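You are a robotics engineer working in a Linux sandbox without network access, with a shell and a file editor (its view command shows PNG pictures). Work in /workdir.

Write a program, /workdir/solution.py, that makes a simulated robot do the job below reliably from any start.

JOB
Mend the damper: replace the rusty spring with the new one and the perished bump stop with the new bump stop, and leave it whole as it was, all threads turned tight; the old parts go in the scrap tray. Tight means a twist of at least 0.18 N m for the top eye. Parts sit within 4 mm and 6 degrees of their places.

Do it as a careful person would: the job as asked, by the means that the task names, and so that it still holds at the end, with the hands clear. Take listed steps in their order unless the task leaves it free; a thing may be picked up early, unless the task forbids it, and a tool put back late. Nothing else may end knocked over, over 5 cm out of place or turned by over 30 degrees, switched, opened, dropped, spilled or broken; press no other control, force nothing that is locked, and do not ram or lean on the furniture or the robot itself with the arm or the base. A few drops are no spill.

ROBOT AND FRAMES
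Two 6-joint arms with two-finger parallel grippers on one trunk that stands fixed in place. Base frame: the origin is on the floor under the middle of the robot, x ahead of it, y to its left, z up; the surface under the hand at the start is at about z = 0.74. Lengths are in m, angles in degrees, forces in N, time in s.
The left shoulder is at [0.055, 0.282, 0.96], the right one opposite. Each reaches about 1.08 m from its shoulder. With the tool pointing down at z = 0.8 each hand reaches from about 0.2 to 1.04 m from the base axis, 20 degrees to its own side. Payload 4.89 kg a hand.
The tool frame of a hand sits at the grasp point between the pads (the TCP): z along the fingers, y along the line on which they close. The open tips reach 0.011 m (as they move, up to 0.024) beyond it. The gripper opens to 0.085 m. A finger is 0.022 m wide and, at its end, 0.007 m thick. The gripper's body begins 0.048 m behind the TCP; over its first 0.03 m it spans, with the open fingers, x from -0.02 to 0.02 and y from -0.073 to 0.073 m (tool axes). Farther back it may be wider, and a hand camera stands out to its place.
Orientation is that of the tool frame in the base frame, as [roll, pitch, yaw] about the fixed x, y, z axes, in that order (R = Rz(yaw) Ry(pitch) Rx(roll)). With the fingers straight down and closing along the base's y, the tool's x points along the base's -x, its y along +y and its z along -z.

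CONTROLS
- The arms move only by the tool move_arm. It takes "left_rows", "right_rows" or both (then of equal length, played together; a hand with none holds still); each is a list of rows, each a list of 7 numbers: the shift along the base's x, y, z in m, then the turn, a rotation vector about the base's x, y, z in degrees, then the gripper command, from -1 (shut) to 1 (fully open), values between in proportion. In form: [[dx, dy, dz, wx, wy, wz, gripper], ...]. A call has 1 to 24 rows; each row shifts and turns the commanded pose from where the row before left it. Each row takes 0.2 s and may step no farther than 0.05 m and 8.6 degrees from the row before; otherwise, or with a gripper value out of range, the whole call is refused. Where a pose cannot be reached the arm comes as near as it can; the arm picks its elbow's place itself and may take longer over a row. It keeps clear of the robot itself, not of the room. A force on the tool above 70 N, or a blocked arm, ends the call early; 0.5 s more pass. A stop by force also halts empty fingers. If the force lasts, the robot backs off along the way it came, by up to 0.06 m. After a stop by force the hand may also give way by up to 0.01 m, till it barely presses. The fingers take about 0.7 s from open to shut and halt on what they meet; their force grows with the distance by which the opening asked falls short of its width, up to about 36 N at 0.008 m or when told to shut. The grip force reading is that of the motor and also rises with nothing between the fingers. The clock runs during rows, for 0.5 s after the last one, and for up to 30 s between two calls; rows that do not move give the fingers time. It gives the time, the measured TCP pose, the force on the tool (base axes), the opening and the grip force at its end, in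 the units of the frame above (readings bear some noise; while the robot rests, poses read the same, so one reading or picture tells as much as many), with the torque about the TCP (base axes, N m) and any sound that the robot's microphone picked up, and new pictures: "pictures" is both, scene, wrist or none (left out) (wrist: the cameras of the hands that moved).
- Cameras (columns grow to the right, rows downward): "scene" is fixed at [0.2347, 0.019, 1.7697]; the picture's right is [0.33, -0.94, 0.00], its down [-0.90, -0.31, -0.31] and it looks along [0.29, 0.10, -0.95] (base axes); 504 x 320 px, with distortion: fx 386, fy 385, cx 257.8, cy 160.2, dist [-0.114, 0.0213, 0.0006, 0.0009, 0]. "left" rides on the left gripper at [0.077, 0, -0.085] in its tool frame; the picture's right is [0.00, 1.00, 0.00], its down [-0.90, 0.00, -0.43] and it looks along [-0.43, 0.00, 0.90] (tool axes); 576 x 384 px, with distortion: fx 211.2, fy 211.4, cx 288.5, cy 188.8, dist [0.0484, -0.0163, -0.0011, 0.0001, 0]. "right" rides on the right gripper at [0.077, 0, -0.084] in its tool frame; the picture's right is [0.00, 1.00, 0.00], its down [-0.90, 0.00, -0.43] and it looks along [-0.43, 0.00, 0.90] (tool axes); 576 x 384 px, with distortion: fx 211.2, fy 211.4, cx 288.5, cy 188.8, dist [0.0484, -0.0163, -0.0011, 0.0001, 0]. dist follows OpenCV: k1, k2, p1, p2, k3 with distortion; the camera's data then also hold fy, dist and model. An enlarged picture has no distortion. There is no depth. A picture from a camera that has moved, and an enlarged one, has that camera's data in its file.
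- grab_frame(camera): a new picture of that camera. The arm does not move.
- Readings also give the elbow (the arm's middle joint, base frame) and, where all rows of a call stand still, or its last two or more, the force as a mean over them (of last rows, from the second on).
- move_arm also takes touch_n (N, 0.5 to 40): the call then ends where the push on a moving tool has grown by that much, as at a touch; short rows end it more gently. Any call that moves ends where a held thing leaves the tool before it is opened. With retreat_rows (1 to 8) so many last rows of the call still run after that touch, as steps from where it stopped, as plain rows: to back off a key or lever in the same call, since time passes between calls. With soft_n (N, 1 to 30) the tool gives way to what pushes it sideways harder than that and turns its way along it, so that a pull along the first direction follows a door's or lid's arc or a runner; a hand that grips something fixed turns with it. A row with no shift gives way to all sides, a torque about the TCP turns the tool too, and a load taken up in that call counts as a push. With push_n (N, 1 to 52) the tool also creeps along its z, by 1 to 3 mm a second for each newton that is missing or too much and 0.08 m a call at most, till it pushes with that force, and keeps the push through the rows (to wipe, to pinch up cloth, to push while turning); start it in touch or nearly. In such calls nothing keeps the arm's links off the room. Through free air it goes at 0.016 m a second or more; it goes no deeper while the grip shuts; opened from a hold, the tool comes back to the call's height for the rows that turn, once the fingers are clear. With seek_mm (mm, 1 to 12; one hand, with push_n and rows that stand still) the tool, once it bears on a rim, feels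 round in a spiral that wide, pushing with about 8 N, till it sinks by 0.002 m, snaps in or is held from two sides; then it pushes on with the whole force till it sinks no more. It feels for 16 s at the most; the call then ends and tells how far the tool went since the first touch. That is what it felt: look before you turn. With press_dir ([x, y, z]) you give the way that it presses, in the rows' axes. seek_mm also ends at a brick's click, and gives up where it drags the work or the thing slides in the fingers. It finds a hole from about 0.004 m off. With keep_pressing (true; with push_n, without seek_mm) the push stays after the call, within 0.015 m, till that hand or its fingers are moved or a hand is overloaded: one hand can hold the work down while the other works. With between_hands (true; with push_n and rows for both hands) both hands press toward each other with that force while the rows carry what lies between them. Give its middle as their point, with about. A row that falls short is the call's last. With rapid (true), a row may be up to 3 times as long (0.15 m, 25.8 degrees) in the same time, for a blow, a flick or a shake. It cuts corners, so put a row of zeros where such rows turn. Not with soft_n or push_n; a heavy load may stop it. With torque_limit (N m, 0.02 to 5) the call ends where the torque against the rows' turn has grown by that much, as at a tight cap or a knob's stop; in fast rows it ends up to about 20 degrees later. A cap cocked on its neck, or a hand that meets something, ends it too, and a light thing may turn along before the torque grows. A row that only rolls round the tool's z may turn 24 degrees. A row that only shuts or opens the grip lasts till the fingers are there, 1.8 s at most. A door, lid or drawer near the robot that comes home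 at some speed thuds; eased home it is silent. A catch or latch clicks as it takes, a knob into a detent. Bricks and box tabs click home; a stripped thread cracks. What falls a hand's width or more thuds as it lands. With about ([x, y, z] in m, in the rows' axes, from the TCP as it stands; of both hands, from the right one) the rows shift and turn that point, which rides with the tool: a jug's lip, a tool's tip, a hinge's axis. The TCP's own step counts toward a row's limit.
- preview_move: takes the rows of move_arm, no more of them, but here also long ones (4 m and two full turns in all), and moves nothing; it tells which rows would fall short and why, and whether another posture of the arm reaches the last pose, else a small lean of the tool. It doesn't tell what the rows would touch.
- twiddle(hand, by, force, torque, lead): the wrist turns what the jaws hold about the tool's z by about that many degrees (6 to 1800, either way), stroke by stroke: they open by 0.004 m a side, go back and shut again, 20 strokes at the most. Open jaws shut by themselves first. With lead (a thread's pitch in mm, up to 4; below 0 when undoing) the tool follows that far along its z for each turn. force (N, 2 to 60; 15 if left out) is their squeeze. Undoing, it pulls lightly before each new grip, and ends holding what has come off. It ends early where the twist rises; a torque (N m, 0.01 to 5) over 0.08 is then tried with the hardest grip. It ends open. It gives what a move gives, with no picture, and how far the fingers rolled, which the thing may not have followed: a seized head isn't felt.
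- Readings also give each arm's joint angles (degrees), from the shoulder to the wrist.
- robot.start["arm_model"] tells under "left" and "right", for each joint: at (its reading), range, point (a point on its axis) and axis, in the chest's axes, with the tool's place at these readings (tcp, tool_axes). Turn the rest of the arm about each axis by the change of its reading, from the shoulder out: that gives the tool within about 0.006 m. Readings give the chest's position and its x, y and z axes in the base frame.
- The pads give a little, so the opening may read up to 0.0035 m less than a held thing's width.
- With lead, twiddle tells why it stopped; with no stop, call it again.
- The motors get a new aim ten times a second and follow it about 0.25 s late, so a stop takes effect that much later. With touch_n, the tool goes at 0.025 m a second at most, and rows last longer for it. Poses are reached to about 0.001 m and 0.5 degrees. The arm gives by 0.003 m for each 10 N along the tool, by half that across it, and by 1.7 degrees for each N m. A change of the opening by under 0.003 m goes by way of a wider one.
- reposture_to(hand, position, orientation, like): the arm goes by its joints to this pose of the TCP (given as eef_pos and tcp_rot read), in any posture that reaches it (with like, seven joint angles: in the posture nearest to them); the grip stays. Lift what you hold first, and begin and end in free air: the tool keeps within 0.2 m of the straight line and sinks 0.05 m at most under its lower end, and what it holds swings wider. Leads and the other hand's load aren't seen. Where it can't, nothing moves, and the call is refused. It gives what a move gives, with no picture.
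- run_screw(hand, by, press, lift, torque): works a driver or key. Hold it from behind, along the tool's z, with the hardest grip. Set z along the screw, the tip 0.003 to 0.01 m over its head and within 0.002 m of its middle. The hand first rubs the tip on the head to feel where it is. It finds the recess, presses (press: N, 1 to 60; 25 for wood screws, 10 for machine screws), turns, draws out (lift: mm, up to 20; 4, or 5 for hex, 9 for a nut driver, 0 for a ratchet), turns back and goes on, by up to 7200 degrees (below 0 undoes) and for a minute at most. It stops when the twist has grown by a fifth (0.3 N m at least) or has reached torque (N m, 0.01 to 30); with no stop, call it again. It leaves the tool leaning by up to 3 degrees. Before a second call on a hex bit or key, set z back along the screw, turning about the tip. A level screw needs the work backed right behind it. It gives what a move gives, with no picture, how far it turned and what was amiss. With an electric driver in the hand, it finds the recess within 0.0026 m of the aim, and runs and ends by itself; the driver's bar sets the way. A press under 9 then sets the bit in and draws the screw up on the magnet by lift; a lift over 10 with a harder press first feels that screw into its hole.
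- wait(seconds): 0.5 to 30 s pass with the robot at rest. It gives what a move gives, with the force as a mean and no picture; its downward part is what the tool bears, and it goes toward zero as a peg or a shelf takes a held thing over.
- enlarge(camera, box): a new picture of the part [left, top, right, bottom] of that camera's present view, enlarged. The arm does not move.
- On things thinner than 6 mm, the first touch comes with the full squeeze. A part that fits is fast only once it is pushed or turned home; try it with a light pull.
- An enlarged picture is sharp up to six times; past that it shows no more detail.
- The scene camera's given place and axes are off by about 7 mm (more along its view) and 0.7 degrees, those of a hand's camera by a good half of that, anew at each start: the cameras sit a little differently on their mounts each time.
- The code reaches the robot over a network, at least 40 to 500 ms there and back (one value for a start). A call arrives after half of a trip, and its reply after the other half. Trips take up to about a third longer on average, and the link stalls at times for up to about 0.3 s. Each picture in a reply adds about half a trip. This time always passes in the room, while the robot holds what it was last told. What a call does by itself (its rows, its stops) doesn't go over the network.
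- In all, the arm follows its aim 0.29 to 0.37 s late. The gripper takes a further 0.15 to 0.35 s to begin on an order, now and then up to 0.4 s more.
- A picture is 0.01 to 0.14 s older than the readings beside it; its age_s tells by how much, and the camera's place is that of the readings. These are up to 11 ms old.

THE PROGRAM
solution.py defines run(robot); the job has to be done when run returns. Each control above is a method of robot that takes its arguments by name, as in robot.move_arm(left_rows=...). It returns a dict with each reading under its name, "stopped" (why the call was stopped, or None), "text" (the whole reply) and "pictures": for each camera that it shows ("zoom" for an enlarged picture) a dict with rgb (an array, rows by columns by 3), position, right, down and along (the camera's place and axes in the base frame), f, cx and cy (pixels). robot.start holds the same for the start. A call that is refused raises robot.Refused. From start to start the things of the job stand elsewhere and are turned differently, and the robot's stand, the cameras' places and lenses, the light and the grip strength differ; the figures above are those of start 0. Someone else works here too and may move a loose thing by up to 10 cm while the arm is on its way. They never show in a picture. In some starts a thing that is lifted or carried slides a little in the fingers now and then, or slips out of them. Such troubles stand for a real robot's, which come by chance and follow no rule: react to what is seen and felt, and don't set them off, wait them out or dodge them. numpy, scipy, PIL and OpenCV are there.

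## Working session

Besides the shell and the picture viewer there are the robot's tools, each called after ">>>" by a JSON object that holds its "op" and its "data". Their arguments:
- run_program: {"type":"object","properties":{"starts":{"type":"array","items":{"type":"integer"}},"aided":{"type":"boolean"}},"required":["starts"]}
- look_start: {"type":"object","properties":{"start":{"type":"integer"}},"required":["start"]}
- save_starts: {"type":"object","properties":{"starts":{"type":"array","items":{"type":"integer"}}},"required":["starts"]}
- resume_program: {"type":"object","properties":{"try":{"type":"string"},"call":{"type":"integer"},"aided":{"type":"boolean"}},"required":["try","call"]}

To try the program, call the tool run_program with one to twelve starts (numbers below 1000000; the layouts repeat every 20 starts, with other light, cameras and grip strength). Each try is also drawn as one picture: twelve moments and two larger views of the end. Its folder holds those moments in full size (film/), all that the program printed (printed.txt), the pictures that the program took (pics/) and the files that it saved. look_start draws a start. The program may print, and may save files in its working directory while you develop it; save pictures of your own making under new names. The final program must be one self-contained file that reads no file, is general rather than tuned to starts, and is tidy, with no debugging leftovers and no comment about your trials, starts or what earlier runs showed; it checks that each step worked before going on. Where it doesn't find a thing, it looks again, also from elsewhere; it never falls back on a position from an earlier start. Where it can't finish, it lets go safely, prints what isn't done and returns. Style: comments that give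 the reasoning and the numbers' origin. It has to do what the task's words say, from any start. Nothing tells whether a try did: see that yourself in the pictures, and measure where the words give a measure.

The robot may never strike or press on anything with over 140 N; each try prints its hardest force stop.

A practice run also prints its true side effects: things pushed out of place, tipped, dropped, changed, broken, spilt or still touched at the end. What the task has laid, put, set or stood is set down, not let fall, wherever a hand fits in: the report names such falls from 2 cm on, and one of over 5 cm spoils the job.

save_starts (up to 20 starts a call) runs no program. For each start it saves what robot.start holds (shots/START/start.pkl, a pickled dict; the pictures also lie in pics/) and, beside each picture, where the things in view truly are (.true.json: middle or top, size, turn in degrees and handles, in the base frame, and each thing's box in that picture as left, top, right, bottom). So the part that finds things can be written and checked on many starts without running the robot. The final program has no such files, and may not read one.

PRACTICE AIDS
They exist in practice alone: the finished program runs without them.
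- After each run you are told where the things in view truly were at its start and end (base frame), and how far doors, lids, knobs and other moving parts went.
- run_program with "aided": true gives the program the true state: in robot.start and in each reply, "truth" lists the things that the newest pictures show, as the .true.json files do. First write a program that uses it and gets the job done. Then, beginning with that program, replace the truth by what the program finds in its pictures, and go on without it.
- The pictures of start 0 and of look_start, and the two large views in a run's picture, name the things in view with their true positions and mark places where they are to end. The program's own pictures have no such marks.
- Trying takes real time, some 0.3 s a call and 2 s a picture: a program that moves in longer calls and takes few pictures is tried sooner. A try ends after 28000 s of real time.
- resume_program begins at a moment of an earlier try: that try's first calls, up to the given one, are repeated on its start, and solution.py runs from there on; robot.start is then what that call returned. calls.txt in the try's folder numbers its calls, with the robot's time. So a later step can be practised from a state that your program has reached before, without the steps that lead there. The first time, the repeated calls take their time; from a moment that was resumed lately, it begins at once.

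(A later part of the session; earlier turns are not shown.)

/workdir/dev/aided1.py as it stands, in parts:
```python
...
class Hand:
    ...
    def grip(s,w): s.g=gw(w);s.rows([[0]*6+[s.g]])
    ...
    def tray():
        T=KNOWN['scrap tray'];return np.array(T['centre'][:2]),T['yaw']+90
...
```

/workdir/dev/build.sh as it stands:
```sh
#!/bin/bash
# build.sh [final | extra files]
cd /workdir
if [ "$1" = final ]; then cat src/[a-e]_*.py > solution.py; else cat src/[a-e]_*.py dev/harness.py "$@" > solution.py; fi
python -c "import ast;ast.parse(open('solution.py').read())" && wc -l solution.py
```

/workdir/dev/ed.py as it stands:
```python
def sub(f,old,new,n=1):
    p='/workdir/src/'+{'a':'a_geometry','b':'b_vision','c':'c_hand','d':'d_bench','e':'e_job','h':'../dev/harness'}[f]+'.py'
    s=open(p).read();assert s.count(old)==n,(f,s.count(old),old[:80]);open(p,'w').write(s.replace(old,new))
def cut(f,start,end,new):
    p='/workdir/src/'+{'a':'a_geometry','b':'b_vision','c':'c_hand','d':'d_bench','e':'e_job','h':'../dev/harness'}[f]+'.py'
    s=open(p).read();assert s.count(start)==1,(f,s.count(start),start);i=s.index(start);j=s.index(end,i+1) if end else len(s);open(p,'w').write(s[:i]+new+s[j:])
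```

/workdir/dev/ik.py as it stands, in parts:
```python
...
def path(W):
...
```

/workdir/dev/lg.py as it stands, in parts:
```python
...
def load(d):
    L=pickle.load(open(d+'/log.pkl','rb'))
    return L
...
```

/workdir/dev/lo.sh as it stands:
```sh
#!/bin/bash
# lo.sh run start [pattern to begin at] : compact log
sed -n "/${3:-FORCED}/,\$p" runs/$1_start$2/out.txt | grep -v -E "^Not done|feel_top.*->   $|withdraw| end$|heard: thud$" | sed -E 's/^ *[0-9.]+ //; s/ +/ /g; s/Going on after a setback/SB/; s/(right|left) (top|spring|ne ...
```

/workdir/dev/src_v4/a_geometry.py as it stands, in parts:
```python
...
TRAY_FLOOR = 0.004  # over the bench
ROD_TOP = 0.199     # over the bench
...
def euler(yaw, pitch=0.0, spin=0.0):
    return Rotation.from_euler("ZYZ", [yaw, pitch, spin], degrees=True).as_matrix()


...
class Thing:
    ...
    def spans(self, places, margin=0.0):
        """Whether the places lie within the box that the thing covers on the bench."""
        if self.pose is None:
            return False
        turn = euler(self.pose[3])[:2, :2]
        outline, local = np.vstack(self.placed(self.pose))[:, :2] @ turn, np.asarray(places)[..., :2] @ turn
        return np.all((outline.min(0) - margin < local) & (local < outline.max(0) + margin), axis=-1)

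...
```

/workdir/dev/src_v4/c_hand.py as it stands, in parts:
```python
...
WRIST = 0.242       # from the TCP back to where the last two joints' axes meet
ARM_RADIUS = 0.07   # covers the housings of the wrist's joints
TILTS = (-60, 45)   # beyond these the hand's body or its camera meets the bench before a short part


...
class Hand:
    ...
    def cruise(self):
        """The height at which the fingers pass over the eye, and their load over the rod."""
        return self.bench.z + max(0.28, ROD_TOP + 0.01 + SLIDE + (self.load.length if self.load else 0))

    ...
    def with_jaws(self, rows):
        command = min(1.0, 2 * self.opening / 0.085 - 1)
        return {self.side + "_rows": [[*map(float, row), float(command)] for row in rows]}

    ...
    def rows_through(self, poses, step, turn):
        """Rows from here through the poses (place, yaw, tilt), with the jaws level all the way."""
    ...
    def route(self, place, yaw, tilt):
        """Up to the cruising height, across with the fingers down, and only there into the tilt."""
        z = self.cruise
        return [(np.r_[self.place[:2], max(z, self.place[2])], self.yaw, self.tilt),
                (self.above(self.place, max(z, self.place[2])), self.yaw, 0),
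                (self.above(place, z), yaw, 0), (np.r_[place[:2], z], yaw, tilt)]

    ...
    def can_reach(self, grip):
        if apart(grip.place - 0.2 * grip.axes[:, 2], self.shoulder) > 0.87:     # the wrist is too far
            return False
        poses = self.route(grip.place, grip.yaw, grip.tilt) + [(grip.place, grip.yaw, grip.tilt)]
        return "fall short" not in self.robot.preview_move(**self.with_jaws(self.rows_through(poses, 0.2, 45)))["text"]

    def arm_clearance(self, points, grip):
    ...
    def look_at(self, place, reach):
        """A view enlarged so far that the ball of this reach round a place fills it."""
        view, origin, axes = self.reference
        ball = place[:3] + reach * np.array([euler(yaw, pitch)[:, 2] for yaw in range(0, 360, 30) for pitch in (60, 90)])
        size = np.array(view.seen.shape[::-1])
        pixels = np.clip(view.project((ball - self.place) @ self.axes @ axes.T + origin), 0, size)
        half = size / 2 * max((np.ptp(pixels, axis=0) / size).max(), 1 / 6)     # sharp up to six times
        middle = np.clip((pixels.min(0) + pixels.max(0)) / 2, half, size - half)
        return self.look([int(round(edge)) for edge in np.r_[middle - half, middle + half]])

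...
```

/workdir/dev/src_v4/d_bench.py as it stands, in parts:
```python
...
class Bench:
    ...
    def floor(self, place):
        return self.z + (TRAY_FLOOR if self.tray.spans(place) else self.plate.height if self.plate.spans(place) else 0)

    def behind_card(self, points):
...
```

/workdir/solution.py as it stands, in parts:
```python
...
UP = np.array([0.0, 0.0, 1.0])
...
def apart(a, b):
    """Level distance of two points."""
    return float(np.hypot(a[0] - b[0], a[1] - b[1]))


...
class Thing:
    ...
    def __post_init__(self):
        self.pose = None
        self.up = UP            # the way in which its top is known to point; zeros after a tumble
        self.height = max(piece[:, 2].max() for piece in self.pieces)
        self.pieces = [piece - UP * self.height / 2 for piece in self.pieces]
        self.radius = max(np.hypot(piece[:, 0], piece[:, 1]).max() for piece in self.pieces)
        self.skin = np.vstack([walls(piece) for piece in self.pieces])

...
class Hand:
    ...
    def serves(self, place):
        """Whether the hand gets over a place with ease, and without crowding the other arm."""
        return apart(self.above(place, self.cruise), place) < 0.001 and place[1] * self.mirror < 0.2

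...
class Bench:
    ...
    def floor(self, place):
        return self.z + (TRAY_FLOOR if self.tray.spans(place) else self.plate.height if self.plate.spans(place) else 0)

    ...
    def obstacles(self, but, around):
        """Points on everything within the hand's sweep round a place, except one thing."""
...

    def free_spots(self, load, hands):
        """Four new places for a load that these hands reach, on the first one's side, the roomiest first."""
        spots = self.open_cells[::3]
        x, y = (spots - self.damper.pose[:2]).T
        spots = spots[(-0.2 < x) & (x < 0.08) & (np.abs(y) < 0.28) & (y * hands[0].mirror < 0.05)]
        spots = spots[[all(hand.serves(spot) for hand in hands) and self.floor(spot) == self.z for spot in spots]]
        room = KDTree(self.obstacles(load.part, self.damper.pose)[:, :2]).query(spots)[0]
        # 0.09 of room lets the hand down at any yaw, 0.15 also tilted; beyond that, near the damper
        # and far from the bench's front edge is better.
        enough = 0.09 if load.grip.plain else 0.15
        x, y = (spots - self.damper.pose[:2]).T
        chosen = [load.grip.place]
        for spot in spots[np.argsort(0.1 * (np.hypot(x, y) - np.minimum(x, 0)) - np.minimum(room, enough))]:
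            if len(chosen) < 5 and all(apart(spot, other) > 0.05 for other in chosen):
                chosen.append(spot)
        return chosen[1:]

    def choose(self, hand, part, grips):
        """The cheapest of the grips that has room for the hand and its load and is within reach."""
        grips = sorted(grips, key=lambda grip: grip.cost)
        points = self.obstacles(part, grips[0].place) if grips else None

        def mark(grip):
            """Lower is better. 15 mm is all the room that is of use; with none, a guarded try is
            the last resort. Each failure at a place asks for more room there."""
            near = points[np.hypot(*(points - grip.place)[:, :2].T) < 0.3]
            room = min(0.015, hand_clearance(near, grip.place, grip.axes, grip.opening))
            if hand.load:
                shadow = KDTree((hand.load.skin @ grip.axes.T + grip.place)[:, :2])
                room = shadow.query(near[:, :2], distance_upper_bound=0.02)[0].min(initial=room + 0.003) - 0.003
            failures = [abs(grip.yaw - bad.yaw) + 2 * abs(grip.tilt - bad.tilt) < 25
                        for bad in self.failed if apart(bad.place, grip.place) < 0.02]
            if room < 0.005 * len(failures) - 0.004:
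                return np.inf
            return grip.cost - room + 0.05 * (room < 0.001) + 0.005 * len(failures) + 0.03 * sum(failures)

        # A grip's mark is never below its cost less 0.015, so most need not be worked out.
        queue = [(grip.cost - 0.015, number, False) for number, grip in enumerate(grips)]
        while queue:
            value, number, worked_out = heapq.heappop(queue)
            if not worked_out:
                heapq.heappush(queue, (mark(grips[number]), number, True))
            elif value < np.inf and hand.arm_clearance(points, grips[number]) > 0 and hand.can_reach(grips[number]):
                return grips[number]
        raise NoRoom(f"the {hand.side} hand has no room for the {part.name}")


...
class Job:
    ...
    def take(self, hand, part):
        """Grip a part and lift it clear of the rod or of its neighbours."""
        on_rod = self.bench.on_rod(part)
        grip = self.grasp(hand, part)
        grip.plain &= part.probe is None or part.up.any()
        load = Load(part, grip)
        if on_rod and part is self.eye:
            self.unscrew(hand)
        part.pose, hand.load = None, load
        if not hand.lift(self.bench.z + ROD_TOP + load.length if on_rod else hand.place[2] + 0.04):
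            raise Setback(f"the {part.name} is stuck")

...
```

```bash
cd /workdir && cat dev/ed.py && grep -n "^SEED" -A3 runs/038_start162/solution.py | head; cat src/b_vision.py
```

```text
def sub(f,old,new,n=1):
    p='/workdir/src/'+{'a':'a_geometry','b':'b_vision','c':'c_hand','d':'d_bench','e':'e_job','h':'../dev/harness'}[f]+'.py'
    s=open(p).read();assert s.count(old)==n,(f,s.count(old),old[:80]);open(p,'w').write(s.replace(old,new))
def cut(f,start,end,new):
    p='/workdir/src/'+{'a':'a_geometry','b':'b_vision','c':'c_hand','d':'d_bench','e':'e_job','h':'../dev/harness'}[f]+'.py'
    s=open(p).read();assert s.count(start)==1,(f,s.count(start),start);i=s.index(start);j=s.index(end,i+1) if end else len(s);open(p,'w').write(s[:i]+new+s[j:])
1629:SEED=11;DROPS={'top eye':[0,1],'shroud':[0,1],'spring guide':[0,1],'new spring':[1],'new bump stop':[1]};STOP_AFTER=None
1630-
1631-
1632-# ---- recovery practice (dev only): let go of parts during carries. DROPS = {name: [first carry, second carry]} ----
# --------------------------------------------------------------------------------------------
# Seeing
# --------------------------------------------------------------------------------------------

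# Colours are told by log(red / green) and log(blue / green), which shade hardly changes. Each
# camera is first balanced so that the green mat has this colour.
MAT_RGB = np.array([55.0, 70.0, 56.0])
SEEN = 0.45     # least quality of a true fit: those reach 0.6 to 0.95, chance ones under 0.35
FAINT = 0.27    # the same for a thing that is small in the picture, or mirrors the bench


def ramp(value, low, high):
    return np.clip((value - low) / (high - low), 0, 1)


def chroma(rgb):
    logs = np.log(rgb.astype(np.float32) + 8)       # the offset keeps grain out of the dark
    return logs[..., 0] - logs[..., 1], logs[..., 2] - logs[..., 1]


def colour_share(rgb, colour):
    """From 0 to 1, how well each pixel has the colour; the bounds lie between the materials."""
    red, blue = chroma(rgb)
    bright = rgb.max(axis=-1)

    def near(red0, blue0, reach):
        return ramp(np.hypot(red - red0, blue - blue0), reach + 0.025, reach - 0.025)

    if colour == "blue":
        return ramp(red, -0.26, -0.36) * ramp(blue, 0.03, 0.13)
    if colour == "dull blue":
        return ramp(blue, -0.13, -0.07)
    if colour == "orange":
        glaring = ramp(red, 0.16, 0.22) * ramp(blue, -0.38, -0.46) * ramp(bright, 150, 180)    # red is clipped
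        return np.maximum(ramp(red, 0.30, 0.42) * ramp(-blue - 0.5 * red, 0.0, 0.12), glaring)
    if colour == "yellow":
        return ramp(-blue - red, 0.20, 0.32) * ramp(red, -0.05, 0.03) * ramp(red, 0.42, 0.32)
    if colour == "rust":
        return ramp(red, 0.22, 0.30) * ramp(-blue - 0.3 * red, 0.0, 0.06) * ramp(-blue - red, 0.1, 0.0)
    if colour == "brown":
        return np.maximum(near(0.18, -0.25, 0.12), near(0.17, -0.38, 0.1))      # also blurred with the tray
    if colour == "cream":
        return near(0.02, -0.10, 0.11) * ramp(bright, 70, 100)
    if colour == "steel":
        return near(0.0, -0.03, 0.13) * ramp(bright, 20, 40)
    # Bare bench: the green mat, the wood or the blue mat.
    return np.maximum.reduce([near(-0.21, -0.19, 0.11), near(0.17, -0.21, 0.11), near(-0.17, 0.19, 0.1)])


def thing_share(view, thing, valid):
    """How well each of the valid pixels suits a thing."""
    share = colour_share(view.rgb, thing.colour) * valid
    size = view.pixels(thing.radius)

    def is_ground(colour):
        return ndimage.maximum_filter(ndimage.uniform_filter(colour, 4 * size) > 0.85, 5 * size)

    if thing.colour == "blue":
        # Where the glossy shroud mirrors the wood it is nearly grey, which counts for almost half.
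        dull = colour_share(view.rgb, "dull blue") * valid
        share = np.where(is_ground(dull), share, np.maximum(share, 0.45 * dull))
    elif thing.colour in ("brown", "steel"):
        # The old stop has the colour of the wood, and steel that of the grey mat. On such a ground
        # only shading and shadow tell, by being a sixth darker or lighter.
        light = np.log(view.rgb.sum(axis=2) + 24)
        mean = ndimage.uniform_filter(share * light, 8 * size) / (ndimage.uniform_filter(share, 8 * size) + 1e-3)
        contrast = ndimage.uniform_filter(share * np.minimum(np.abs(light - mean), 0.25), size)
        share = np.where(is_ground(share), ramp(contrast, 0.14, 0.18), share)
    return ndimage.grey_closing(share, view.pixels(thing.gaps)) if thing.gaps else share


def camera_axes(picture):
    axes = np.column_stack([picture["right"], picture["down"], picture["along"]])
    return Rotation.from_matrix(axes).as_matrix()


def camera_matrix(picture):
    """cx and cy count from the picture's corner, OpenCV from the middle of the first pixel."""
    return np.array([[picture["f"], 0, picture["cx"] - 0.5],
                     [0, picture.get("fy", picture["f"]), picture["cy"] - 0.5], [0, 0, 1.0]])


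class View:
    """An undistorted, colour-balanced picture with the corrected place of its camera."""

    def __init__(self, picture, mount, fingers=()):
        axes = camera_axes(picture)
        self.axes = axes @ Rotation.from_rotvec(mount[:3]).as_matrix()
        self.origin = np.asarray(picture["position"]) + axes @ mount[3:6]
        self.matrix = camera_matrix(picture)
        self.rgb = (picture["rgb"] * mount[6:]).astype(np.float32)
        self.seen = np.ones(self.rgb.shape[:2], np.float32)
        if picture.get("dist") is not None:
            self.rgb, self.seen = (cv2.undistort(image, self.matrix, np.asarray(picture["dist"]))
                                   for image in (self.rgb, self.seen))
        self.seen = (self.seen > 0.99) & ~self.outline(fingers)

    def project(self, points):
        local = (np.asarray(points) - self.origin) @ self.axes @ self.matrix.T
        return np.clip(local[..., :2] / np.maximum(local[..., 2:], 1e-3), -5000, 5000)

    def on_level(self, columns, rows, z):
        """Where the rays of these pixels meet the height z."""
        rays = np.stack([columns, rows, np.ones_like(rows)], -1) @ (self.axes @ np.linalg.inv(self.matrix)).T
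        return self.origin + rays * (z - self.origin[2]) / np.minimum(rays[..., 2:], -1e-3)

    def scale(self, point):
        """Pixels per metre at a point."""
        return self.matrix[0, 0] / max((point[:3] - self.origin) @ self.axes[:, 2], 0.02)

    def pixels(self, length):
        """About how many pixels a length on the bench takes in the middle of the picture."""
        return int(length * self.scale(self.on_level(*np.divide(self.seen.shape[::-1], 2), BENCH))) + 1

    def cover(self, pieces, margin=2):
        """A window round the pieces, the share of each of its pixels that they cover, their area."""
        hulls = [cv2.convexHull(self.project(piece).astype(np.float32))[:, 0] for piece in pieces
                 if ((piece - self.origin) @ self.axes[:, 2]).max() > 0.01]
        if not hulls:
            return np.s_[:0, :0], np.zeros((0, 0)), 1.0
        corners = np.vstack(hulls)
        size = self.seen.shape[::-1]
        low = np.clip(corners.min(0).astype(int) - margin, 0, size)
        high = np.clip(corners.max(0).astype(int) + margin + 1, 0, size)
        share = np.zeros((high - low)[::-1], np.uint8)
        for hull in hulls if share.size else ():
            cv2.fillConvexPoly(share, np.round((hull - low) * 16).astype(np.int32), 255, cv2.LINE_AA, 4)
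        area = cv2.contourArea(cv2.convexHull(corners))
        return np.s_[low[1]:high[1], low[0]:high[0]], share / np.float32(255), max(area, 1.0)

    def outline(self, pieces):
        mask = np.zeros(self.seen.shape, bool)
        window, share, _ = self.cover(pieces)
        mask[window] = share > 0
        return mask

    def sample(self, image, points):
        """The image's values at these points in space; 0 outside the picture."""
        pixels = self.project(points)
        return ndimage.map_coordinates(image.astype(np.float32), [pixels[..., 1], pixels[..., 0]], order=0)


def find_mount(pictures):
    """A hand camera's mount from pictures at several hand poses, and the points that they show.

    The stated mount is off by several mm, while the holes have 0.5 mm of play. With the right
    correction the two rays to each matched feature meet. The mount is returned as a rotation
    vector, a shift and the gains that balance the colours.
    """
    sift = cv2.SIFT_create(contrastThreshold=0.02)
    features = []
    for picture in pictures:
        keys, descriptors = sift.detectAndCompute(cv2.cvtColor(picture["rgb"], cv2.COLOR_RGB2GRAY), None)
        if len(keys) < 20:
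            raise Trouble("a hand camera shows nothing")
        # OpenCV's SIFT puts its points a quarter of a pixel too far right and down.
        pixels = np.array([key.pt for key in keys]) - 0.25
        flat = cv2.undistortPoints(pixels[:, None], camera_matrix(picture), np.asarray(picture["dist"]))
        features.append((np.c_[flat[:, 0], np.ones(len(keys))], descriptors))
    pairs = []
    for i, j in itertools.combinations(range(len(pictures)), 2):
        for best, second in cv2.BFMatcher().knnMatch(features[i][1], features[j][1], k=2):
            a, b = features[i][0][best.queryIdx], features[j][0][best.trainIdx]
            if best.distance < 0.8 * second.distance and np.linalg.norm(a - b) > 0.02:   # not on a finger
                pairs.append((i, j, a, b))
    if len(pairs) < 100:
        raise Trouble("a hand camera's pictures have too little in common")
    first, second, first_ray, second_ray = map(np.array, zip(*pairs))
    axes = np.array([camera_axes(picture) for picture in pictures])
    origins = np.array([picture["position"] for picture in pictures])

    def rays(mount):
        turned, moved = axes @ Rotation.from_rotvec(mount[:3]).as_matrix(), origins + axes @ mount[3:]
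        return (moved[first], np.einsum("nij,nj->ni", turned[first], first_ray),
                moved[second], np.einsum("nij,nj->ni", turned[second], second_ray))

    def miss(mount):
        """By how many pixels each pair of rays fails to meet."""
        p, u, q, v = rays(mount)
        across_u, across_v = np.cross(q - p, u), np.cross(q - p, v)
        return pictures[0]["f"] * (u * across_v).sum(1) / np.sqrt((across_u ** 2 + across_v ** 2).sum(1))

    mount, spread = np.zeros(6), np.repeat([0.007, 0.004], 3)     # the stated 0.4 degrees and 4 mm
    for gate in (10, 3, 1):                                       # pixels; drops the false matches
        good = np.abs(miss(mount)) < gate
        mount = least_squares(lambda m: np.r_[miss(m)[good], 0.1 * m / spread], mount,
                              loss="cauchy", f_scale=gate / 4, x_scale=spread).x
    p, u, q, v = (array[good] for array in rays(mount))
    normal = np.cross(u, v)
    sine = np.linalg.norm(normal, axis=1)
    points = p + u * ((np.cross(q - p, v) * normal).sum(1) / sine ** 2)[:, None]

    pixels = np.vstack([picture["rgb"].reshape(-1, 3) for picture in pictures])
    red, blue = chroma(pixels)
    mat = pixels[(red < -0.08) & (blue < -0.05) & (pixels[:, 1] > 30)]
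    gains = MAT_RGB / np.median(mat, axis=0) if len(mat) > 5000 else np.ones(3)
    return np.r_[mount, gains], points[sine > 0.15]               # near-parallel rays give no depth


class Evidence:
    """What some views say about the pose of one thing. `hidden` masks, per view, other things."""

    def __init__(self, thing, views, hidden=None):
        self.thing, self.views = thing, views
        self.valid = [view.seen if hidden is None else view.seen & ~hidden(view) for view in views]
        self.share = [thing_share(view, thing, valid) * valid for view, valid in zip(views, self.valid)]

    def score(self, pose, areas):
        # Glints, holes and the gaps of a coil take a third of a part's pixels, while its colour
        # is rare outside: so a patch is worth covering from a share of 0.35 on.
        total = 0.0
        pieces = self.thing.placed(pose)
        for view, share, valid, area in zip(self.views, self.share, self.valid, areas):
            window, cover, _ = view.cover(pieces)
            total += ((share[window] - 0.35 * valid[window]) * cover).sum() / area
        return total

    def areas(self, pose):
        return [view.cover(self.thing.placed(pose))[2] for view in self.views]

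    def settle(self, pose, pull=0.0):
        """The best pose near `pose` for a thing on a level: its place and, where that shows, its yaw.
        `pull` is the score that a step of 4 mm or 12 degrees away from `pose` has to earn."""
        shows_yaw = self.thing.keyed or pose[4] % 180
        steps = np.diag([0.004, 0.004, 0, 12, 0, 0])[[0, 1, 3] if shows_yaw else [0, 1]]
        areas, mix = self.areas(pose), np.zeros(len(steps))
        for size in (1.0, 0.3):                     # a second, smaller simplex undoes a collapse
            simplex = np.vstack([mix, mix + size * np.eye(len(steps))])
            mix = minimize(lambda mix: pull * mix @ mix - self.score(pose + mix @ steps, areas), mix,
                           method="Nelder-Mead", options=dict(initial_simplex=simplex, xatol=0.02, fatol=1e-3)).x
        return pose + mix @ steps

    def quality(self, pose, unseen=0.0):
        """The colour's share inside the outline less that in a 4 mm band round it."""
        marks = []
        for view, share, valid in zip(self.views, self.share, self.valid):
            band = int(0.004 * view.scale(pose)) + 2
            window, cover, area = view.cover(self.thing.placed(pose), band)
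            inside = (cover > 0.5) & valid[window]
            if inside.sum() > 0.25 * area:
                around = (ndimage.distance_transform_edt(cover < 0.1) < band) & (cover < 0.1) & valid[window]
                marks.append(share[window][inside].mean() - share[window][around].sum() / max(around.sum(), 1))
        return float(np.mean(marks)) if marks else unseen

    def blobs(self, z):
        """Places at height z of the patches of the colour that are about the thing's size."""
        size = 2 * self.thing.radius
        for view, share in zip(self.views, self.share):
            solid = ndimage.binary_closing(ndimage.uniform_filter(share, 3) > 0.5, iterations=2)
            _, _, stats, centres = cv2.connectedComponentsWithStats(solid.astype(np.uint8))
            for (column, row), pixels in zip(centres[1:], stats[1:, cv2.CC_STAT_AREA]):
                place = view.on_level(column, row, z)
                area = pixels / view.scale(place) ** 2
                if 0.15 * size * min(size, self.thing.height) < area < 4 * size * max(size, self.thing.height):
                    yield place

    def search(self, places, floor, rests=(), allowed=lambda pose: True):
        """Resting poses near the places, each with its quality, the best first.

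        `floor` gives the height of the level under a place; `rests` are tried besides standing.
        """
        found = []
        for pitch, spin in ((0, 0), *rests):
            yaws = range(0, 360, 30) if pitch % 180 else range(0, 180, 30) if self.thing.keyed else [0]
            guesses = [self.thing.resting(place, floor(place), yaw, pitch, spin)
                       for place in places for yaw in yaws]
            guesses.sort(key=lambda guess: -self.score(guess, self.areas(guess)))
            tried = []
            for guess in guesses:
                fresh = all(apart(guess, other) > 0.012 or abs(wrap(guess[3] - other[3])) > 75 for other in tried)
                if len(tried) < 5 and fresh and allowed(guess):
                    tried.append(guess)
                    pose = self.settle(guess)
                    if allowed(pose):
                        # Things mostly stand, and a small one looks much the same whichever way is up.
                        found.append((pose, self.quality(pose) - (0.03 if pitch else 0)))
        return sorted(found, key=lambda entry: -entry[1])
```

```bash
cd /workdir && cat > /tmp/e1.py <<'EOF'
import sys; sys.path.insert(0,'/workdir/dev')
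from ed import *
sub('a','''        self.up = UP            # the way in which its top is known to point; zeros after a tumble
''','''        self.up = UP            # the way in which its top is known to point; zeros after a tumble
        self.past = []          # the places from which it has been taken
''')
sub('e','''        part.pose, hand.load = None, load
''','''        part.past.append(grip.place)
        part.pose, hand.load = None, load
''')
cut('d','''    def free_spots(self, load, hands):''','''    def choose(self''','''    def free_spots(self, load, hands):
        """Four new places for a load that these hands reach, on the first one's side, the roomiest first."""
        # Tilted to right a part, an arm meets the robot's body within 0.4 of its shoulder. 0.09 of
        # room lets the hand down at any yaw, 0.15 also tilted.
        least, enough = (0, 0.09) if load.grip.plain else (0.4, 0.15)
        spots = self.open_cells[::3]
        x, y = (spots - self.damper.pose[:2]).T
        spots = spots[(-0.2 < x) & (x < 0.08) & (np.abs(y) < 0.28) & (y * hands[0].mirror < 0.05)]
        spots = spots[[all(hand.serves(spot) for hand in hands) and apart(spot, hands[0].shoulder) > least
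                       and self.floor(spot) == self.z for spot in spots]]
        room = KDTree(self.obstacles(load.part, self.damper.pose)[:, :2]).query(spots)[0]
        # With enough room, near the damper and far from the bench's front edge is better.
        x, y = (spots - self.damper.pose[:2]).T
        chosen = []
        for spot in spots[np.argsort(0.1 * (np.hypot(x, y) - np.minimum(x, 0)) - np.minimum(room, enough))]:
            if len(chosen) < 4 and all(apart(spot, other) > 0.05 for other in chosen + load.part.past[-2:]):
                chosen.append(spot)
        return chosen

''')
EOF
python /tmp/e1.py && sed -n 1629p runs/038_start162/solution.py > /tmp/x.py && dev/build.sh /tmp/x.py dev/drops.py && awk 'length>118 {print FILENAME": "FNR": "length}' src/*.py
```

```text
1666 solution.py
src/c_hand.py: 154: 119
src/c_hand.py: 245: 121
src/d_bench.py: 38: 119
```

>>> {"op": "run_program", "data": {"starts": [162,163,164,165,166,167], "aided": true}}

```text
start 162: the program ran to its end; ended at 926 s after 586 calls; force stops 0; side effects: none; picture: runs/040_start162/film.png
truly, at the start (base frame, m): new bump stop middle [0.473, -0.261, 0.75], turned -21.0 degrees; new spring middle [0.495, -0.149, 0.799], turned 111.0 degrees; blue shroud middle [0.605, -0.065, 0.893], turned -90.0 degrees; top eye middle [0.605, -0.065, 0.952], turned -90.0 degrees; rusty spring middle [0.605, -0.065, 0.861], turned -90.0 degrees; scrap top [0.547, 0.072, 0.744], turned -75.0 degrees
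truly, at the end (base frame, m): new bump stop middle [0.605, -0.066, 0.885], turned -86.0 degrees; new spring middle [0.464, -0.198, 0.757], turned 101.0 degrees; spring guide middle [0.675, -0.177, 0.748], turned 34.0 degrees; blue shroud middle [0.655, -0.301, 0.779], turned 48.0 degrees; top eye middle [0.605, -0.209, 0.761], turned -90.0 degrees; rusty spring middle [0.521, 0.069, 0.761], turned 106.0 degrees; perished bump stop middle [0.611, 0.088, 0.754], turned -29.0 degrees; scrap top [0.547, 0.072, 0.744], turned -75.0 degrees; rubber bush middle [0.525, -0.465, 0.751], turned -90.0 degrees; rubber bush middle [0.525, -0.405, 0.751], turned -90.0 degrees; head nut middle [0.54, 0.44, 0.749], turned -90.0 degrees; head nut middle [0.54, 0.39, 0.749], turned -90.0 degrees; head nut middle [0.54, 0.34, 0.749], turned -90.0 degrees; rubber bush middle [0.583, -0.465, 0.751], turned -90.0 degrees; rubber bush middle [0.583, -0.405, 0.751], turned -90.0 degrees; wheel hub middle [0.575, -0.595, 0.768], turned -90.0 degrees
ump stop was dropped.
the new bump stop is no longer where it was.
the new spring was dropped.
Stopped: the right hand has no room for the new spring.
Not done: fit the new spring; fit the spring guide; fit the shroud; screw the top eye tight; check the tray.

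start 163: the program ran to its end; ended at 2329 s after 1192 calls; force stops 0; side effects: dp spring was dropped, not set down; dp eye was dropped, not set down; dp shroud was dropped, not set down; picture: runs/040_start163/film.png
truly, at the start (base frame, m): new bump stop middle [0.72, -0.17, 0.75], turned 72.0 degrees; new spring middle [0.657, -0.217, 0.799], turned 131.0 degrees; blue shroud middle [0.605, -0.115, 0.893], turned -90.0 degrees; top eye middle [0.605, -0.115, 0.952], turned -90.0 degrees; rusty spring middle [0.605, -0.115, 0.861], turned -90.0 degrees; scrap top [0.593, 0.078, 0.744], turned -66.0 degrees; plug cap middle [0.605, 0.25, 0.764], turned -90.0 degrees; head nut middle [0.54, 0.24, 0.749], turned -90.0 degrees
truly, at the end (base frame, m): new bump stop middle [0.605, -0.115, 0.885], turned 22.0 degrees; new spring middle [0.605, -0.114, 0.861], turned -7.0 degrees; blue shroud middle [0.606, -0.115, 0.893], turned 67.0 degrees; top eye middle [0.605, -0.115, 0.952], turned -90.0 degrees; rusty spring middle [0.568, 0.072, 0.761], turned 114.0 degrees; perished bump stop middle [0.657, 0.108, 0.754], turned -21.0 degrees; scrap top [0.593, 0.078, 0.744], turned -66.0 degrees; rubber bush middle [0.525, -0.455, 0.751], turned -90.0 degrees; rubber bush middle [0.525, -0.515, 0.751], turned -90.0 degrees; head nut middle [0.54, 0.39, 0.749], turned -90.0 degrees; head nut middle [0.54, 0.34, 0.749], turned -90.0 degrees; rubber bush middle [0.579, -0.5, 0.751], turned -90.0 degrees; rubber bush middle [0.583, -0.455, 0.751], turned -90.0 degrees; head nut middle [0.54, 0.29, 0.749], turned -90.0 degrees; hollow dowel middle [0.605, 0.375, 0.748], turned -90.0 degrees; wheel hub middle [0.575, -0.645, 0.768], turned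 -90.0 degrees
o room for the new bump stop.
the new spring was dropped.
the top eye has been moved.
the spring guide was dropped.
the shroud was dropped.
the shroud slipped out of the fingers.
the top eye was dropped.
The damper is mended and the old parts are in the tray.

start 164: the program ran to its end; ended at 2140 s after 1124 calls; force stops 0; side effects: dp spring was dropped, not set down; dp shroud was dropped, not set down; dp eye was dropped, not set down; picture: runs/040_start164/film.png
truly, at the start (base frame, m): new bump stop middle [0.48, -0.027, 0.75], turned -72.0 degrees; new spring middle [0.585, -0.181, 0.799], turned 180.0 degrees; blue shroud middle [0.555, 0.035, 0.893], turned -90.0 degrees; top eye middle [0.555, 0.035, 0.952], turned -90.0 degrees; rusty spring middle [0.555, 0.035, 0.861], turned -90.0 degrees; scrap top [0.526, 0.168, 0.744], turned -61.0 degrees; plug cap middle [0.555, 0.4, 0.764], turned -90.0 degrees; reed valve middle [0.635, 0.435, 0.771], turned -90.0 degrees; spark plug middle [0.635, 0.505, 0.794], turned -90.0 degrees
truly, at the end (base frame, m): new spring middle [0.554, 0.035, 0.861], turned -25.0 degrees; blue shroud middle [0.554, 0.035, 0.893], turned -32.0 degrees; top eye middle [0.555, 0.035, 0.952], turned -89.0 degrees; rusty spring middle [0.506, 0.152, 0.761], turned 120.0 degrees; perished bump stop middle [0.585, 0.201, 0.754], turned -15.0 degrees; scrap top [0.526, 0.168, 0.744], turned -61.0 degrees; head nut middle [0.49, 0.44, 0.749], turned -90.0 degrees; head nut middle [0.49, 0.49, 0.749], turned -90.0 degrees; wheel hub middle [0.525, -0.495, 0.768], turned -90.0 degrees; rubber bush middle [0.475, -0.365, 0.751], turned -90.0 degrees; head nut middle [0.49, 0.39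, 0.749], turned -90.0 degrees; head nut middle [0.49, 0.54, 0.749], turned -90.0 degrees; plug cap middle [0.555, 0.4, 0.764], turned -90.0 degrees; rubber bush middle [0.475, -0.305, 0.751], turned -90.0 degrees; rubber bush middle [0.533, -0.365, 0.751], turned -90.0 degrees; hollow dowel middle [0.555, 0.465, 0.748], turned -90.0 degrees
the new bump stop was dropped.
the new spring was dropped.
the top eye has been moved.
the spring guide has been moved.
the spring guide was dropped.
the shroud was dropped.
the top eye was dropped.
The damper is mended and the old parts are in the tray.

start 165: the program ran to its end; ended at 1684 s after 919 calls; force stops 0; side effects: dp shroud was dropped, not set down; dp spring was dropped, not set down; dp eye was dropped, not set down; picture: runs/040_start165/film.png
truly, at the start (base frame, m): new bump stop middle [0.748, 0.038, 0.75], turned 26.0 degrees; new spring middle [0.64, -0.194, 0.799], turned -42.0 degrees; blue shroud middle [0.655, -0.015, 0.893], turned -90.0 degrees; top eye middle [0.655, -0.015, 0.952], turned -90.0 degrees; rusty spring middle [0.655, -0.015, 0.861], turned -90.0 degrees; scrap top [0.592, 0.156, 0.744], turned -100.0 degrees; plug cap middle [0.655, 0.35, 0.764], turned -90.0 degrees; head nut middle [0.59, 0.34, 0.749], turned -90.0 degrees; head nut middle [0.59, 0.39, 0.749], turned -90.0 degrees; head nut middle [0.59, 0.44, 0.749], turned -90.0 degrees; reed valve middle [0.735, 0.385, 0.771], turned -90.0 degrees; hollow dowel middle [0.655, 0.415, 0.748], turned -90.0 degrees; spark plug middle [0.735, 0.455, 0.794], turned -90.0 degrees; scrap tray middle [0.592, 0.156, 0.755], turned -100.0 degrees
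truly, at the end (base frame, m): new bump stop middle [0.655, -0.015, 0.885], turned 157.0 degrees; new spring middle [0.656, -0.015, 0.861], turned -64.0 degrees; spring guide middle [0.656, -0.015, 0.92], turned -114.0 degrees; blue shroud middle [0.655, -0.015, 0.893], turned -77.0 degrees; top eye middle [0.655, -0.015, 0.952], turned 92.0 degrees; rusty spring middle [0.568, 0.165, 0.761], turned 81.0 degrees; perished bump stop middle [0.662, 0.144, 0.754], turned -144.0 degrees; scrap top [0.592, 0.156, 0.744], turned -100.0 degrees; rubber bush middle [0.575, -0.415, 0.751], turned -90.0 degrees; head nut middle [0.59, 0.44, 0.749], turned -90.0 degrees; head nut middle [0.59, 0.49, 0.749], turned -90.0 degrees; rubber bush middle [0.575, -0.355, 0.751], turned -90.0 degrees; head nut middle [0.59, 0.39, 0.749], turned -90.0 degrees; head nut middle [0.59, 0.34, 0.749], turned -90.0 degrees; wheel hub middle [0.625, -0.545, 0.768], turned -90.0 degrees; rubber bush middle [0.633, -0.415, 0.751], turned -90.0 degrees
the new bump stop was dropped.
the new spring was dropped.
the spring guide was dropped.
the spring guide is no longer where it was.
the shroud was dropped.
the top eye was dropped.
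The damper is mended and the old parts are in the tray.

start 166: the program ran to its end; ended at 2096 s after 1217 calls; force stops 0; side effects: dp eye was dropped, not set down; dp spring was dropped, not set down; dp shroud was dropped, not set down; picture: runs/040_start166/film.png
truly, at the start (base frame, m): new bump stop middle [0.701, 0.041, 0.75], turned 10.0 degrees; new spring middle [0.687, -0.239, 0.799], turned -157.0 degrees; blue shroud middle [0.605, -0.015, 0.893], turned -90.0 degrees; top eye middle [0.605, -0.015, 0.952], turned -90.0 degrees; rusty spring middle [0.605, -0.015, 0.861], turned -90.0 degrees; scrap top [0.533, 0.132, 0.744], turned -68.0 degrees; plug cap middle [0.605, 0.35, 0.764], turned -90.0 degrees; scrap tray middle [0.533, 0.132, 0.755], turned -68.0 degrees
truly, at the end (base frame, m): new bump stop middle [0.605, -0.015, 0.885], turned -113.0 degrees; new spring middle [0.605, -0.014, 0.861], turned -37.0 degrees; spring guide middle [0.605, -0.014, 0.92], turned 21.0 degrees; blue shroud middle [0.605, -0.014, 0.893], turned -49.0 degrees; top eye middle [0.605, -0.015, 0.952], turned 90.0 degrees; rusty spring middle [0.508, 0.129, 0.761], turned 113.0 degrees; perished bump stop middle [0.597, 0.158, 0.754], turned -40.0 degrees; scrap top [0.533, 0.132, 0.744], turned -68.0 degrees; head nut middle [0.54, 0.44, 0.749], turned -90.0 degrees; head nut middle [0.54, 0.49, 0.749], turned -90.0 degrees; rubber bush middle [0.525, -0.355, 0.751], turned -90.0 degrees; head nut middle [0.54, 0.39, 0.749], turned -90.0 degrees; wheel hub middle [0.575, -0.545, 0.768], turned -90.0 degrees; head nut middle [0.54, 0.34, 0.749], turned -90.0 degrees; rubber bush middle [0.583, -0.355, 0.751], turned -90.0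 degrees; hollow dowel middle [0.605, 0.475, 0.748], turned -90.0 degrees
 the shroud.
the right hand met something 23 mm early.
the right hand has no room for the shroud.
the right hand met something 34 mm early.
the shroud slipped out of the fingers.
the top eye was dropped.
The damper is mended and the old parts are in the tray.

start 167: the program ran to its end; ended at 1477 s after 861 calls; force stops 0; side effects: none; picture: runs/040_start167/film.png
truly, at the start (base frame, m): new bump stop middle [0.768, -0.043, 0.75], turned 10.0 degrees; new spring middle [0.589, -0.116, 0.799], turned -21.0 degrees; blue shroud middle [0.655, -0.015, 0.893], turned -90.0 degrees; top eye middle [0.655, -0.015, 0.952], turned -90.0 degrees; rusty spring middle [0.655, -0.015, 0.861], turned -90.0 degrees; scrap top [0.61, 0.143, 0.744], turned -86.0 degrees; scrap tray middle [0.61, 0.143, 0.755], turned -86.0 degrees
truly, at the end (base frame, m): new bump stop middle [0.655, -0.015, 0.885], turned 63.0 degrees; new spring middle [0.654, -0.015, 0.861], turned -130.0 degrees; spring guide middle [0.656, -0.015, 0.921], turned 22.0 degrees; blue shroud middle [0.539, -0.15, 0.762], turned -81.0 degrees; top eye middle [0.695, -0.156, 0.761], turned -90.0 degrees; rusty spring middle [0.587, 0.146, 0.761], turned 94.0 degrees; perished bump stop middle [0.678, 0.147, 0.754], turned -41.0 degrees; scrap top [0.61, 0.143, 0.744], turned -86.0 degrees; rubber bush middle [0.575, -0.415, 0.751], turned -90.0 degrees; head nut middle [0.59, 0.44, 0.749], turned -90.0 degrees; head nut middle [0.59, 0.49, 0.749], turned -90.0 degrees; rubber bush middle [0.575, -0.355, 0.751], turned -90.0 degrees; head nut middle [0.59, 0.39, 0.749], turned -90.0 degrees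; head nut middle [0.59, 0.34, 0.749], turned -90.0 degrees; wheel hub middle [0.625, -0.545, 0.768], turned -90.0 degrees; rubber bush middle [0.633, -0.415, 0.751], turned -90.0 degrees
ew bump stop was dropped.
the new spring was dropped.
the spring guide has been moved.
the spring guide was dropped.
the shroud was dropped.
Stopped: the right hand has no room for the shroud.
Not done: fit the shroud; screw the top eye tight; check the tray.
```

```bash
cd /workdir && dev/lo.sh 040 162 "FORCED DROP new spring" | cut -c1-200 | head -40; echo ------; dev/lo.sh 040 167 "FORCED DROP shroud" | cut -c1-200 | head -40
```

```text
#460 FORCED DROP new spring from [ -47.5 -172.5] to [0. 0.] row 2 of 5 D [604.6 -66.3]
SB: the new spring was dropped.
#474 candidates new spring -> [[687, -37, -2, 90, 0]] true [0.691, -0.036, 0.761] 
#478 search right new spring -> True err [-1.4 -1.1 -3.7] rest [90. 0.] tilt 93 q 0.79@90 0.79@90 0.79@90 
#478 recover right new spring -> False 
#482 search right new spring -> True err [-1.5 -1.4 -3.7] rest [90. 0.] tilt 93 q 0.79@90 0.79@90 0.79@90 
#483 choose right new spring -> G([671.8 -34.7 767.7] y11 t-30 o69 d-30 p0) 
#498 take right new spring -> w 0.0358 
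Stopped: the right hand has no room for the new spring.
#579 >> right hand out of reach, approached as far as the arm can: row 7 (row 7: joint 3 at its end (1 is at the shoulder); short by 0.024 m and 0.0 d
------
#737 FORCED DROP shroud from [ -0.5 -170.1] to [0. 0.] row 1 of 5 D [655. -16.2]
SB: the shroud was dropped.
#748 feel_top right shroud 0.0070 -> -0.0026 
#752 candidates shroud -> [[735, -120, 173, 90, 0]] true [0.736, -0.119, 0.762] 
#756 search right shroud -> True err [-0.8 -0.3 -0.1] rest [90. 0.] tilt 90 q 0.91@90 0.91@90 0.91@90 
#756 recover right shroud -> False 
#760 search right shroud -> True err [-0.9 -0.3 -0.1] rest [90. 0.] tilt 90 q 0.92@90 0.92@90 0.91@90 
#761 choose right shroud -> G([ 725.6 -116.7 772.3] y9 t-30 o79 d-30 p0) 
#773 take right shroud -> w 0.0441 
Stopped: the right hand has no room for the shroud.
#854 >> right hand out of reach, approached as far as the arm can: row 6 (row 6: joint 3 at its end (1 is at the shoulder); short by 0.027 m and 0.0 d
#860 MOVED blue shroud [0.543, -0.178, 0.762] [0.539, -0.15, 0.762] tilt 90
```

```bash
cd /workdir && cat > /tmp/e2.py <<'EOF'
import sys; sys.path.insert(0,'/workdir/dev')
from ed import *
sub('c','''ARM_RADIUS = 0.07   # covers the housings of the wrist's joints
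''','''ARM_RADIUS = 0.07   # covers the housings of the wrist's joints
CRUISE = 0.28       # over the bench; the fingertips then pass 20 mm over the eye
''')
sub('c','''self.bench.z + max(0.28, ROD_TOP''','''self.bench.z + max(CRUISE, ROD_TOP''')
sub('c','''        """Up to the cruising height, across with the fingers down, and only there into the tilt."""
        z = self.cruise
        return [(np.r_[self.place[:2], max(z, self.place[2])], self.yaw, self.tilt),
''','''        """Up, across at the cruising height with the fingers down, and only there into the tilt.
        Straight up, the arm is sure to get only as high as it was when it came empty."""
        z = self.cruise
        return [(np.r_[self.place[:2], max(self.bench.z + CRUISE, self.place[2])], self.yaw, self.tilt),
''')
sub('c','''        return "fall short" not in self.robot.preview_move(**self.with_jaws(self.rows_through(poses, 0.2, 45)))["text"]
''','''        preview = self.robot.preview_move(**self.with_jaws(self.rows_through(poses, 0.2, 45)))
        return "fall short" not in preview["text"]
''')
sub('c','''        ball = place[:3] + reach * np.array([euler(yaw, pitch)[:, 2] for yaw in range(0, 360, 30) for pitch in (60, 90)])
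''','''        ball = place[:3] + reach * np.array([euler(yaw, pitch)[:, 2]
                                             for yaw in range(0, 360, 30) for pitch in (60, 90)])
''')
sub('d','''        return self.z + (TRAY_FLOOR if self.tray.spans(place) else self.plate.height if self.plate.spans(place) else 0)
''','''        if self.tray.spans(place):
            return self.z + TRAY_FLOOR
        return self.z + (self.plate.height if self.plate.spans(place) else 0)
''')
EOF
python /tmp/e2.py && dev/build.sh /tmp/x.py dev/drops.py && dev/lo.sh 040 166 "FORCED DROP shroud" | cut -c1-170 | head -70
```

```text
1672 solution.py
#743 FORCED DROP shroud from [ 38.4 -175.1] to [0. 0.] row 0 of 5 D [605.7 -14. ]
SB: the shroud was dropped.
#753 feel_top right shroud 0.0070 -> -0.0028 
#757 candidates shroud -> [] true [0.748, -0.305, 0.762] 
#761 candidates shroud -> [] true [0.748, -0.305, 0.762] 
#765 candidates shroud -> [] true [0.748, -0.305, 0.762] 
#769 candidates shroud -> [[750, -305, 23, 90, 0]] true [0.748, -0.305, 0.762] 
#773 search right shroud -> True err [0.8 0.2 0. ] rest [90. 0.] tilt 90 q 0.86@90 0.86@90 0.85@90 
#773 recover right shroud -> False 
#777 search right shroud -> True err [1. 0.2 0. ] rest [90. 0.] tilt 90 q 0.86@90 0.86@90 0.85@90 
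#778 choose right shroud -> G([ 763. -298.2 774. ] y25 t0 o56 d0 p0) 
SB: the right hand met something 68 mm early.
#795 search right shroud -> True err [ 0.2 -0.1 1. ] rest [90. 0.] tilt 90 q 0.86@90 0.86@90 0.85@90 
#796 choose right shroud -> G([ 766.3 -299.4 773.6] y53 t-15 o82 d-15 p0) 
SB: the right hand met something 103 mm early.
#810 search right shroud -> True err [ 0.4 -0.1 1. ] rest [90. 0.] tilt 90 q 0.86@90 0.86@90 0.85@90 
SB: the right hand has no room for the shroud.
#812 > make_room right shroud
#812 > move left shroud True
#816 search left shroud -> True err [0.2 0. 1. ] rest [90. 0.] tilt 90 q 0.86@90 0.86@90 0.85@90 
#816 > drag right shroud
#820 search right shroud -> True err [ 0.3 -0. 1. ] rest [90. 0.] tilt 90 q 0.86@90 0.86@90 0.85@90 
#821 choose right shroud -> G([ 759.4 -307.5 807.5] y0 t0 o0 d0 p1) 
#830 MOVED blue shroud [0.75, -0.308, 0.761] [0.726, -0.309, 0.761] tilt 90
#831 drag right shroud -> err [25.3 1. 1. ] rest [90. 0.] tilt 90 
#835 confirm right shroud -> False err [25.3 1. 1. ] rest [90. 0.] tilt 90 q 0.84@90 0.84@90 0.84@90 
#839 candidates shroud -> [[725, -309, 203, 90, 0]] true [0.725, -0.309, 0.761] 
#843 search right shroud -> True err [ 0.6 -0.1 1. ] rest [90. 0.] tilt 90 q 0.82@90 0.82@90 0.82@90 
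#844 choose right shroud -> G([ 739.9 -303.1 774. ] y23 t0 o56 d0 p0) 
SB: the right hand met something 23 mm early.
#859 search right shroud -> True err [ 0.7 -0.4 1. ] rest [90. 0.] tilt 90 q 0.82@90 0.82@90 0.82@90 
SB: the right hand has no room for the shroud.
#861 > make_room right shroud
#861 > move left shroud True
#865 search left shroud -> True err [ 0.6 -0.1 1. ] rest [90. 0.] tilt 90 q 0.82@90 0.82@90 0.82@90 
#865 > drag right shroud
#869 search right shroud -> True err [ 0.6 -0.2 1. ] rest [90. 0.] tilt 90 q 0.82@90 0.82@90 0.82@90 
#870 choose right shroud -> G([ 719.8 -312.7 807.5] y30 t0 o0 d0 p1) 
#879 MOVED blue shroud [0.725, -0.309, 0.761] [0.748, -0.297, 0.761] tilt 90
#880 drag right shroud -> err [-22.4 -12.2 1. ] rest [90. 0.] tilt 90 
#884 confirm right shroud -> False err [-22.4 -12.2 1. ] rest [90. 0.] tilt 90 q 0.89@90 0.89@90 0.88@90 
#888 candidates shroud -> [[750, -296, 383, 90, 0]] true [0.748, -0.297, 0.761] 
#892 search right shroud -> True err [ 0.9 -0.3 1. ] rest [90. 0.] tilt 90 q 0.88@90 0.88@90 0.87@90 
#893 choose right shroud -> G([ 763.2 -291.2 774. ] y23 t0 o66 d0 p0) 
SB: the right hand met something 34 mm early.
#907 search right shroud -> True err [ 0.9 -0.1 1. ] rest [90. 0.] tilt 90 q 0.88@90 0.88@90 0.87@90 
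#908 choose right shroud -> G([ 766.1 -289.8 773.6] y23 t-15 o66 d-15 p0) 
#924 take right shroud -> w 0.0428 
#925 choose right shroud -> G([ 407.8 -109.1 773.6] y165 t-15 o62 d0 p1) 
#926 >> heard: thud | stopped in row 17 (right hand): the held thing left the tool
SB: the shroud slipped out of the fingers.
#936 feel_top right shroud 0.0070 -> -0.0026 
#940 candidates shroud -> [[725, -277, 0, 0, 0]] true [0.724, -0.277, 0.779] 
#944 search right shroud -> True err [ 0.8 -0.2 -0. ] rest [0. 0.] tilt 0 q 0.86@0 0.80@180 0.32@90 
#944 recover right shroud -> False 
#948 search right shroud -> True err [ 0.8 -0.2 -0. ] rest [0. 0.] tilt 0 q 0.87@0 0.80@180 0.32@90 
#949 choose right shroud -> G([ 724.8 -277.2 796.2] y-45 t0 o66 d0 p1) 
#967 take right shroud -> w 0.0444 
#968 choose right shroud -> G([ 440.7 -149. 796.2] y90 t0 o62 d0 p1) 
#984 search right shroud -> True err [ 1.3 -0.1 -0. ] rest [0. 0.] tilt 0 q 0.80@0 0.74@180 0.32@90 
#985 choose right shroud -> G([ 441.3 -152.1 841.6] y0 t0 o0 d0 p1) 
#995 search right shroud -> True err [ 1.2 -0.4 -0. ] rest [0. 0.] tilt 0 q 0.79@0 0.32@90 0.31@90 
#995 feel_way_up right shroud -> err [ 1.2 -0.4 -0. ] rest [0. 0.] tilt 0 up [0. 0. 1.] 
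#999 search right shroud -> True err [ 1.1 -0.2 -0. ] rest [0. 0.] tilt 0 q 0.79@0 0.31@90 0.30@90 
#1000 choose right shroud -> G([ 441.1 -152.2 796.2] y-45 t0 o66 d0 p1) 
#1017 take right shroud -> w 0.0433 
#1025 >> the right tool went since the first touch: [-0.0003, -0.0003, -0.007] | stopped in row 3 (right hand): it sank and bears again, or is held fr
#1026 thread_on right shroud 90 -> 0.0003 xy [-0.5 0.2] 
#1034 feel_top right shroud 0.0070 -> 0.0001 
#1034 > move right top eye
```

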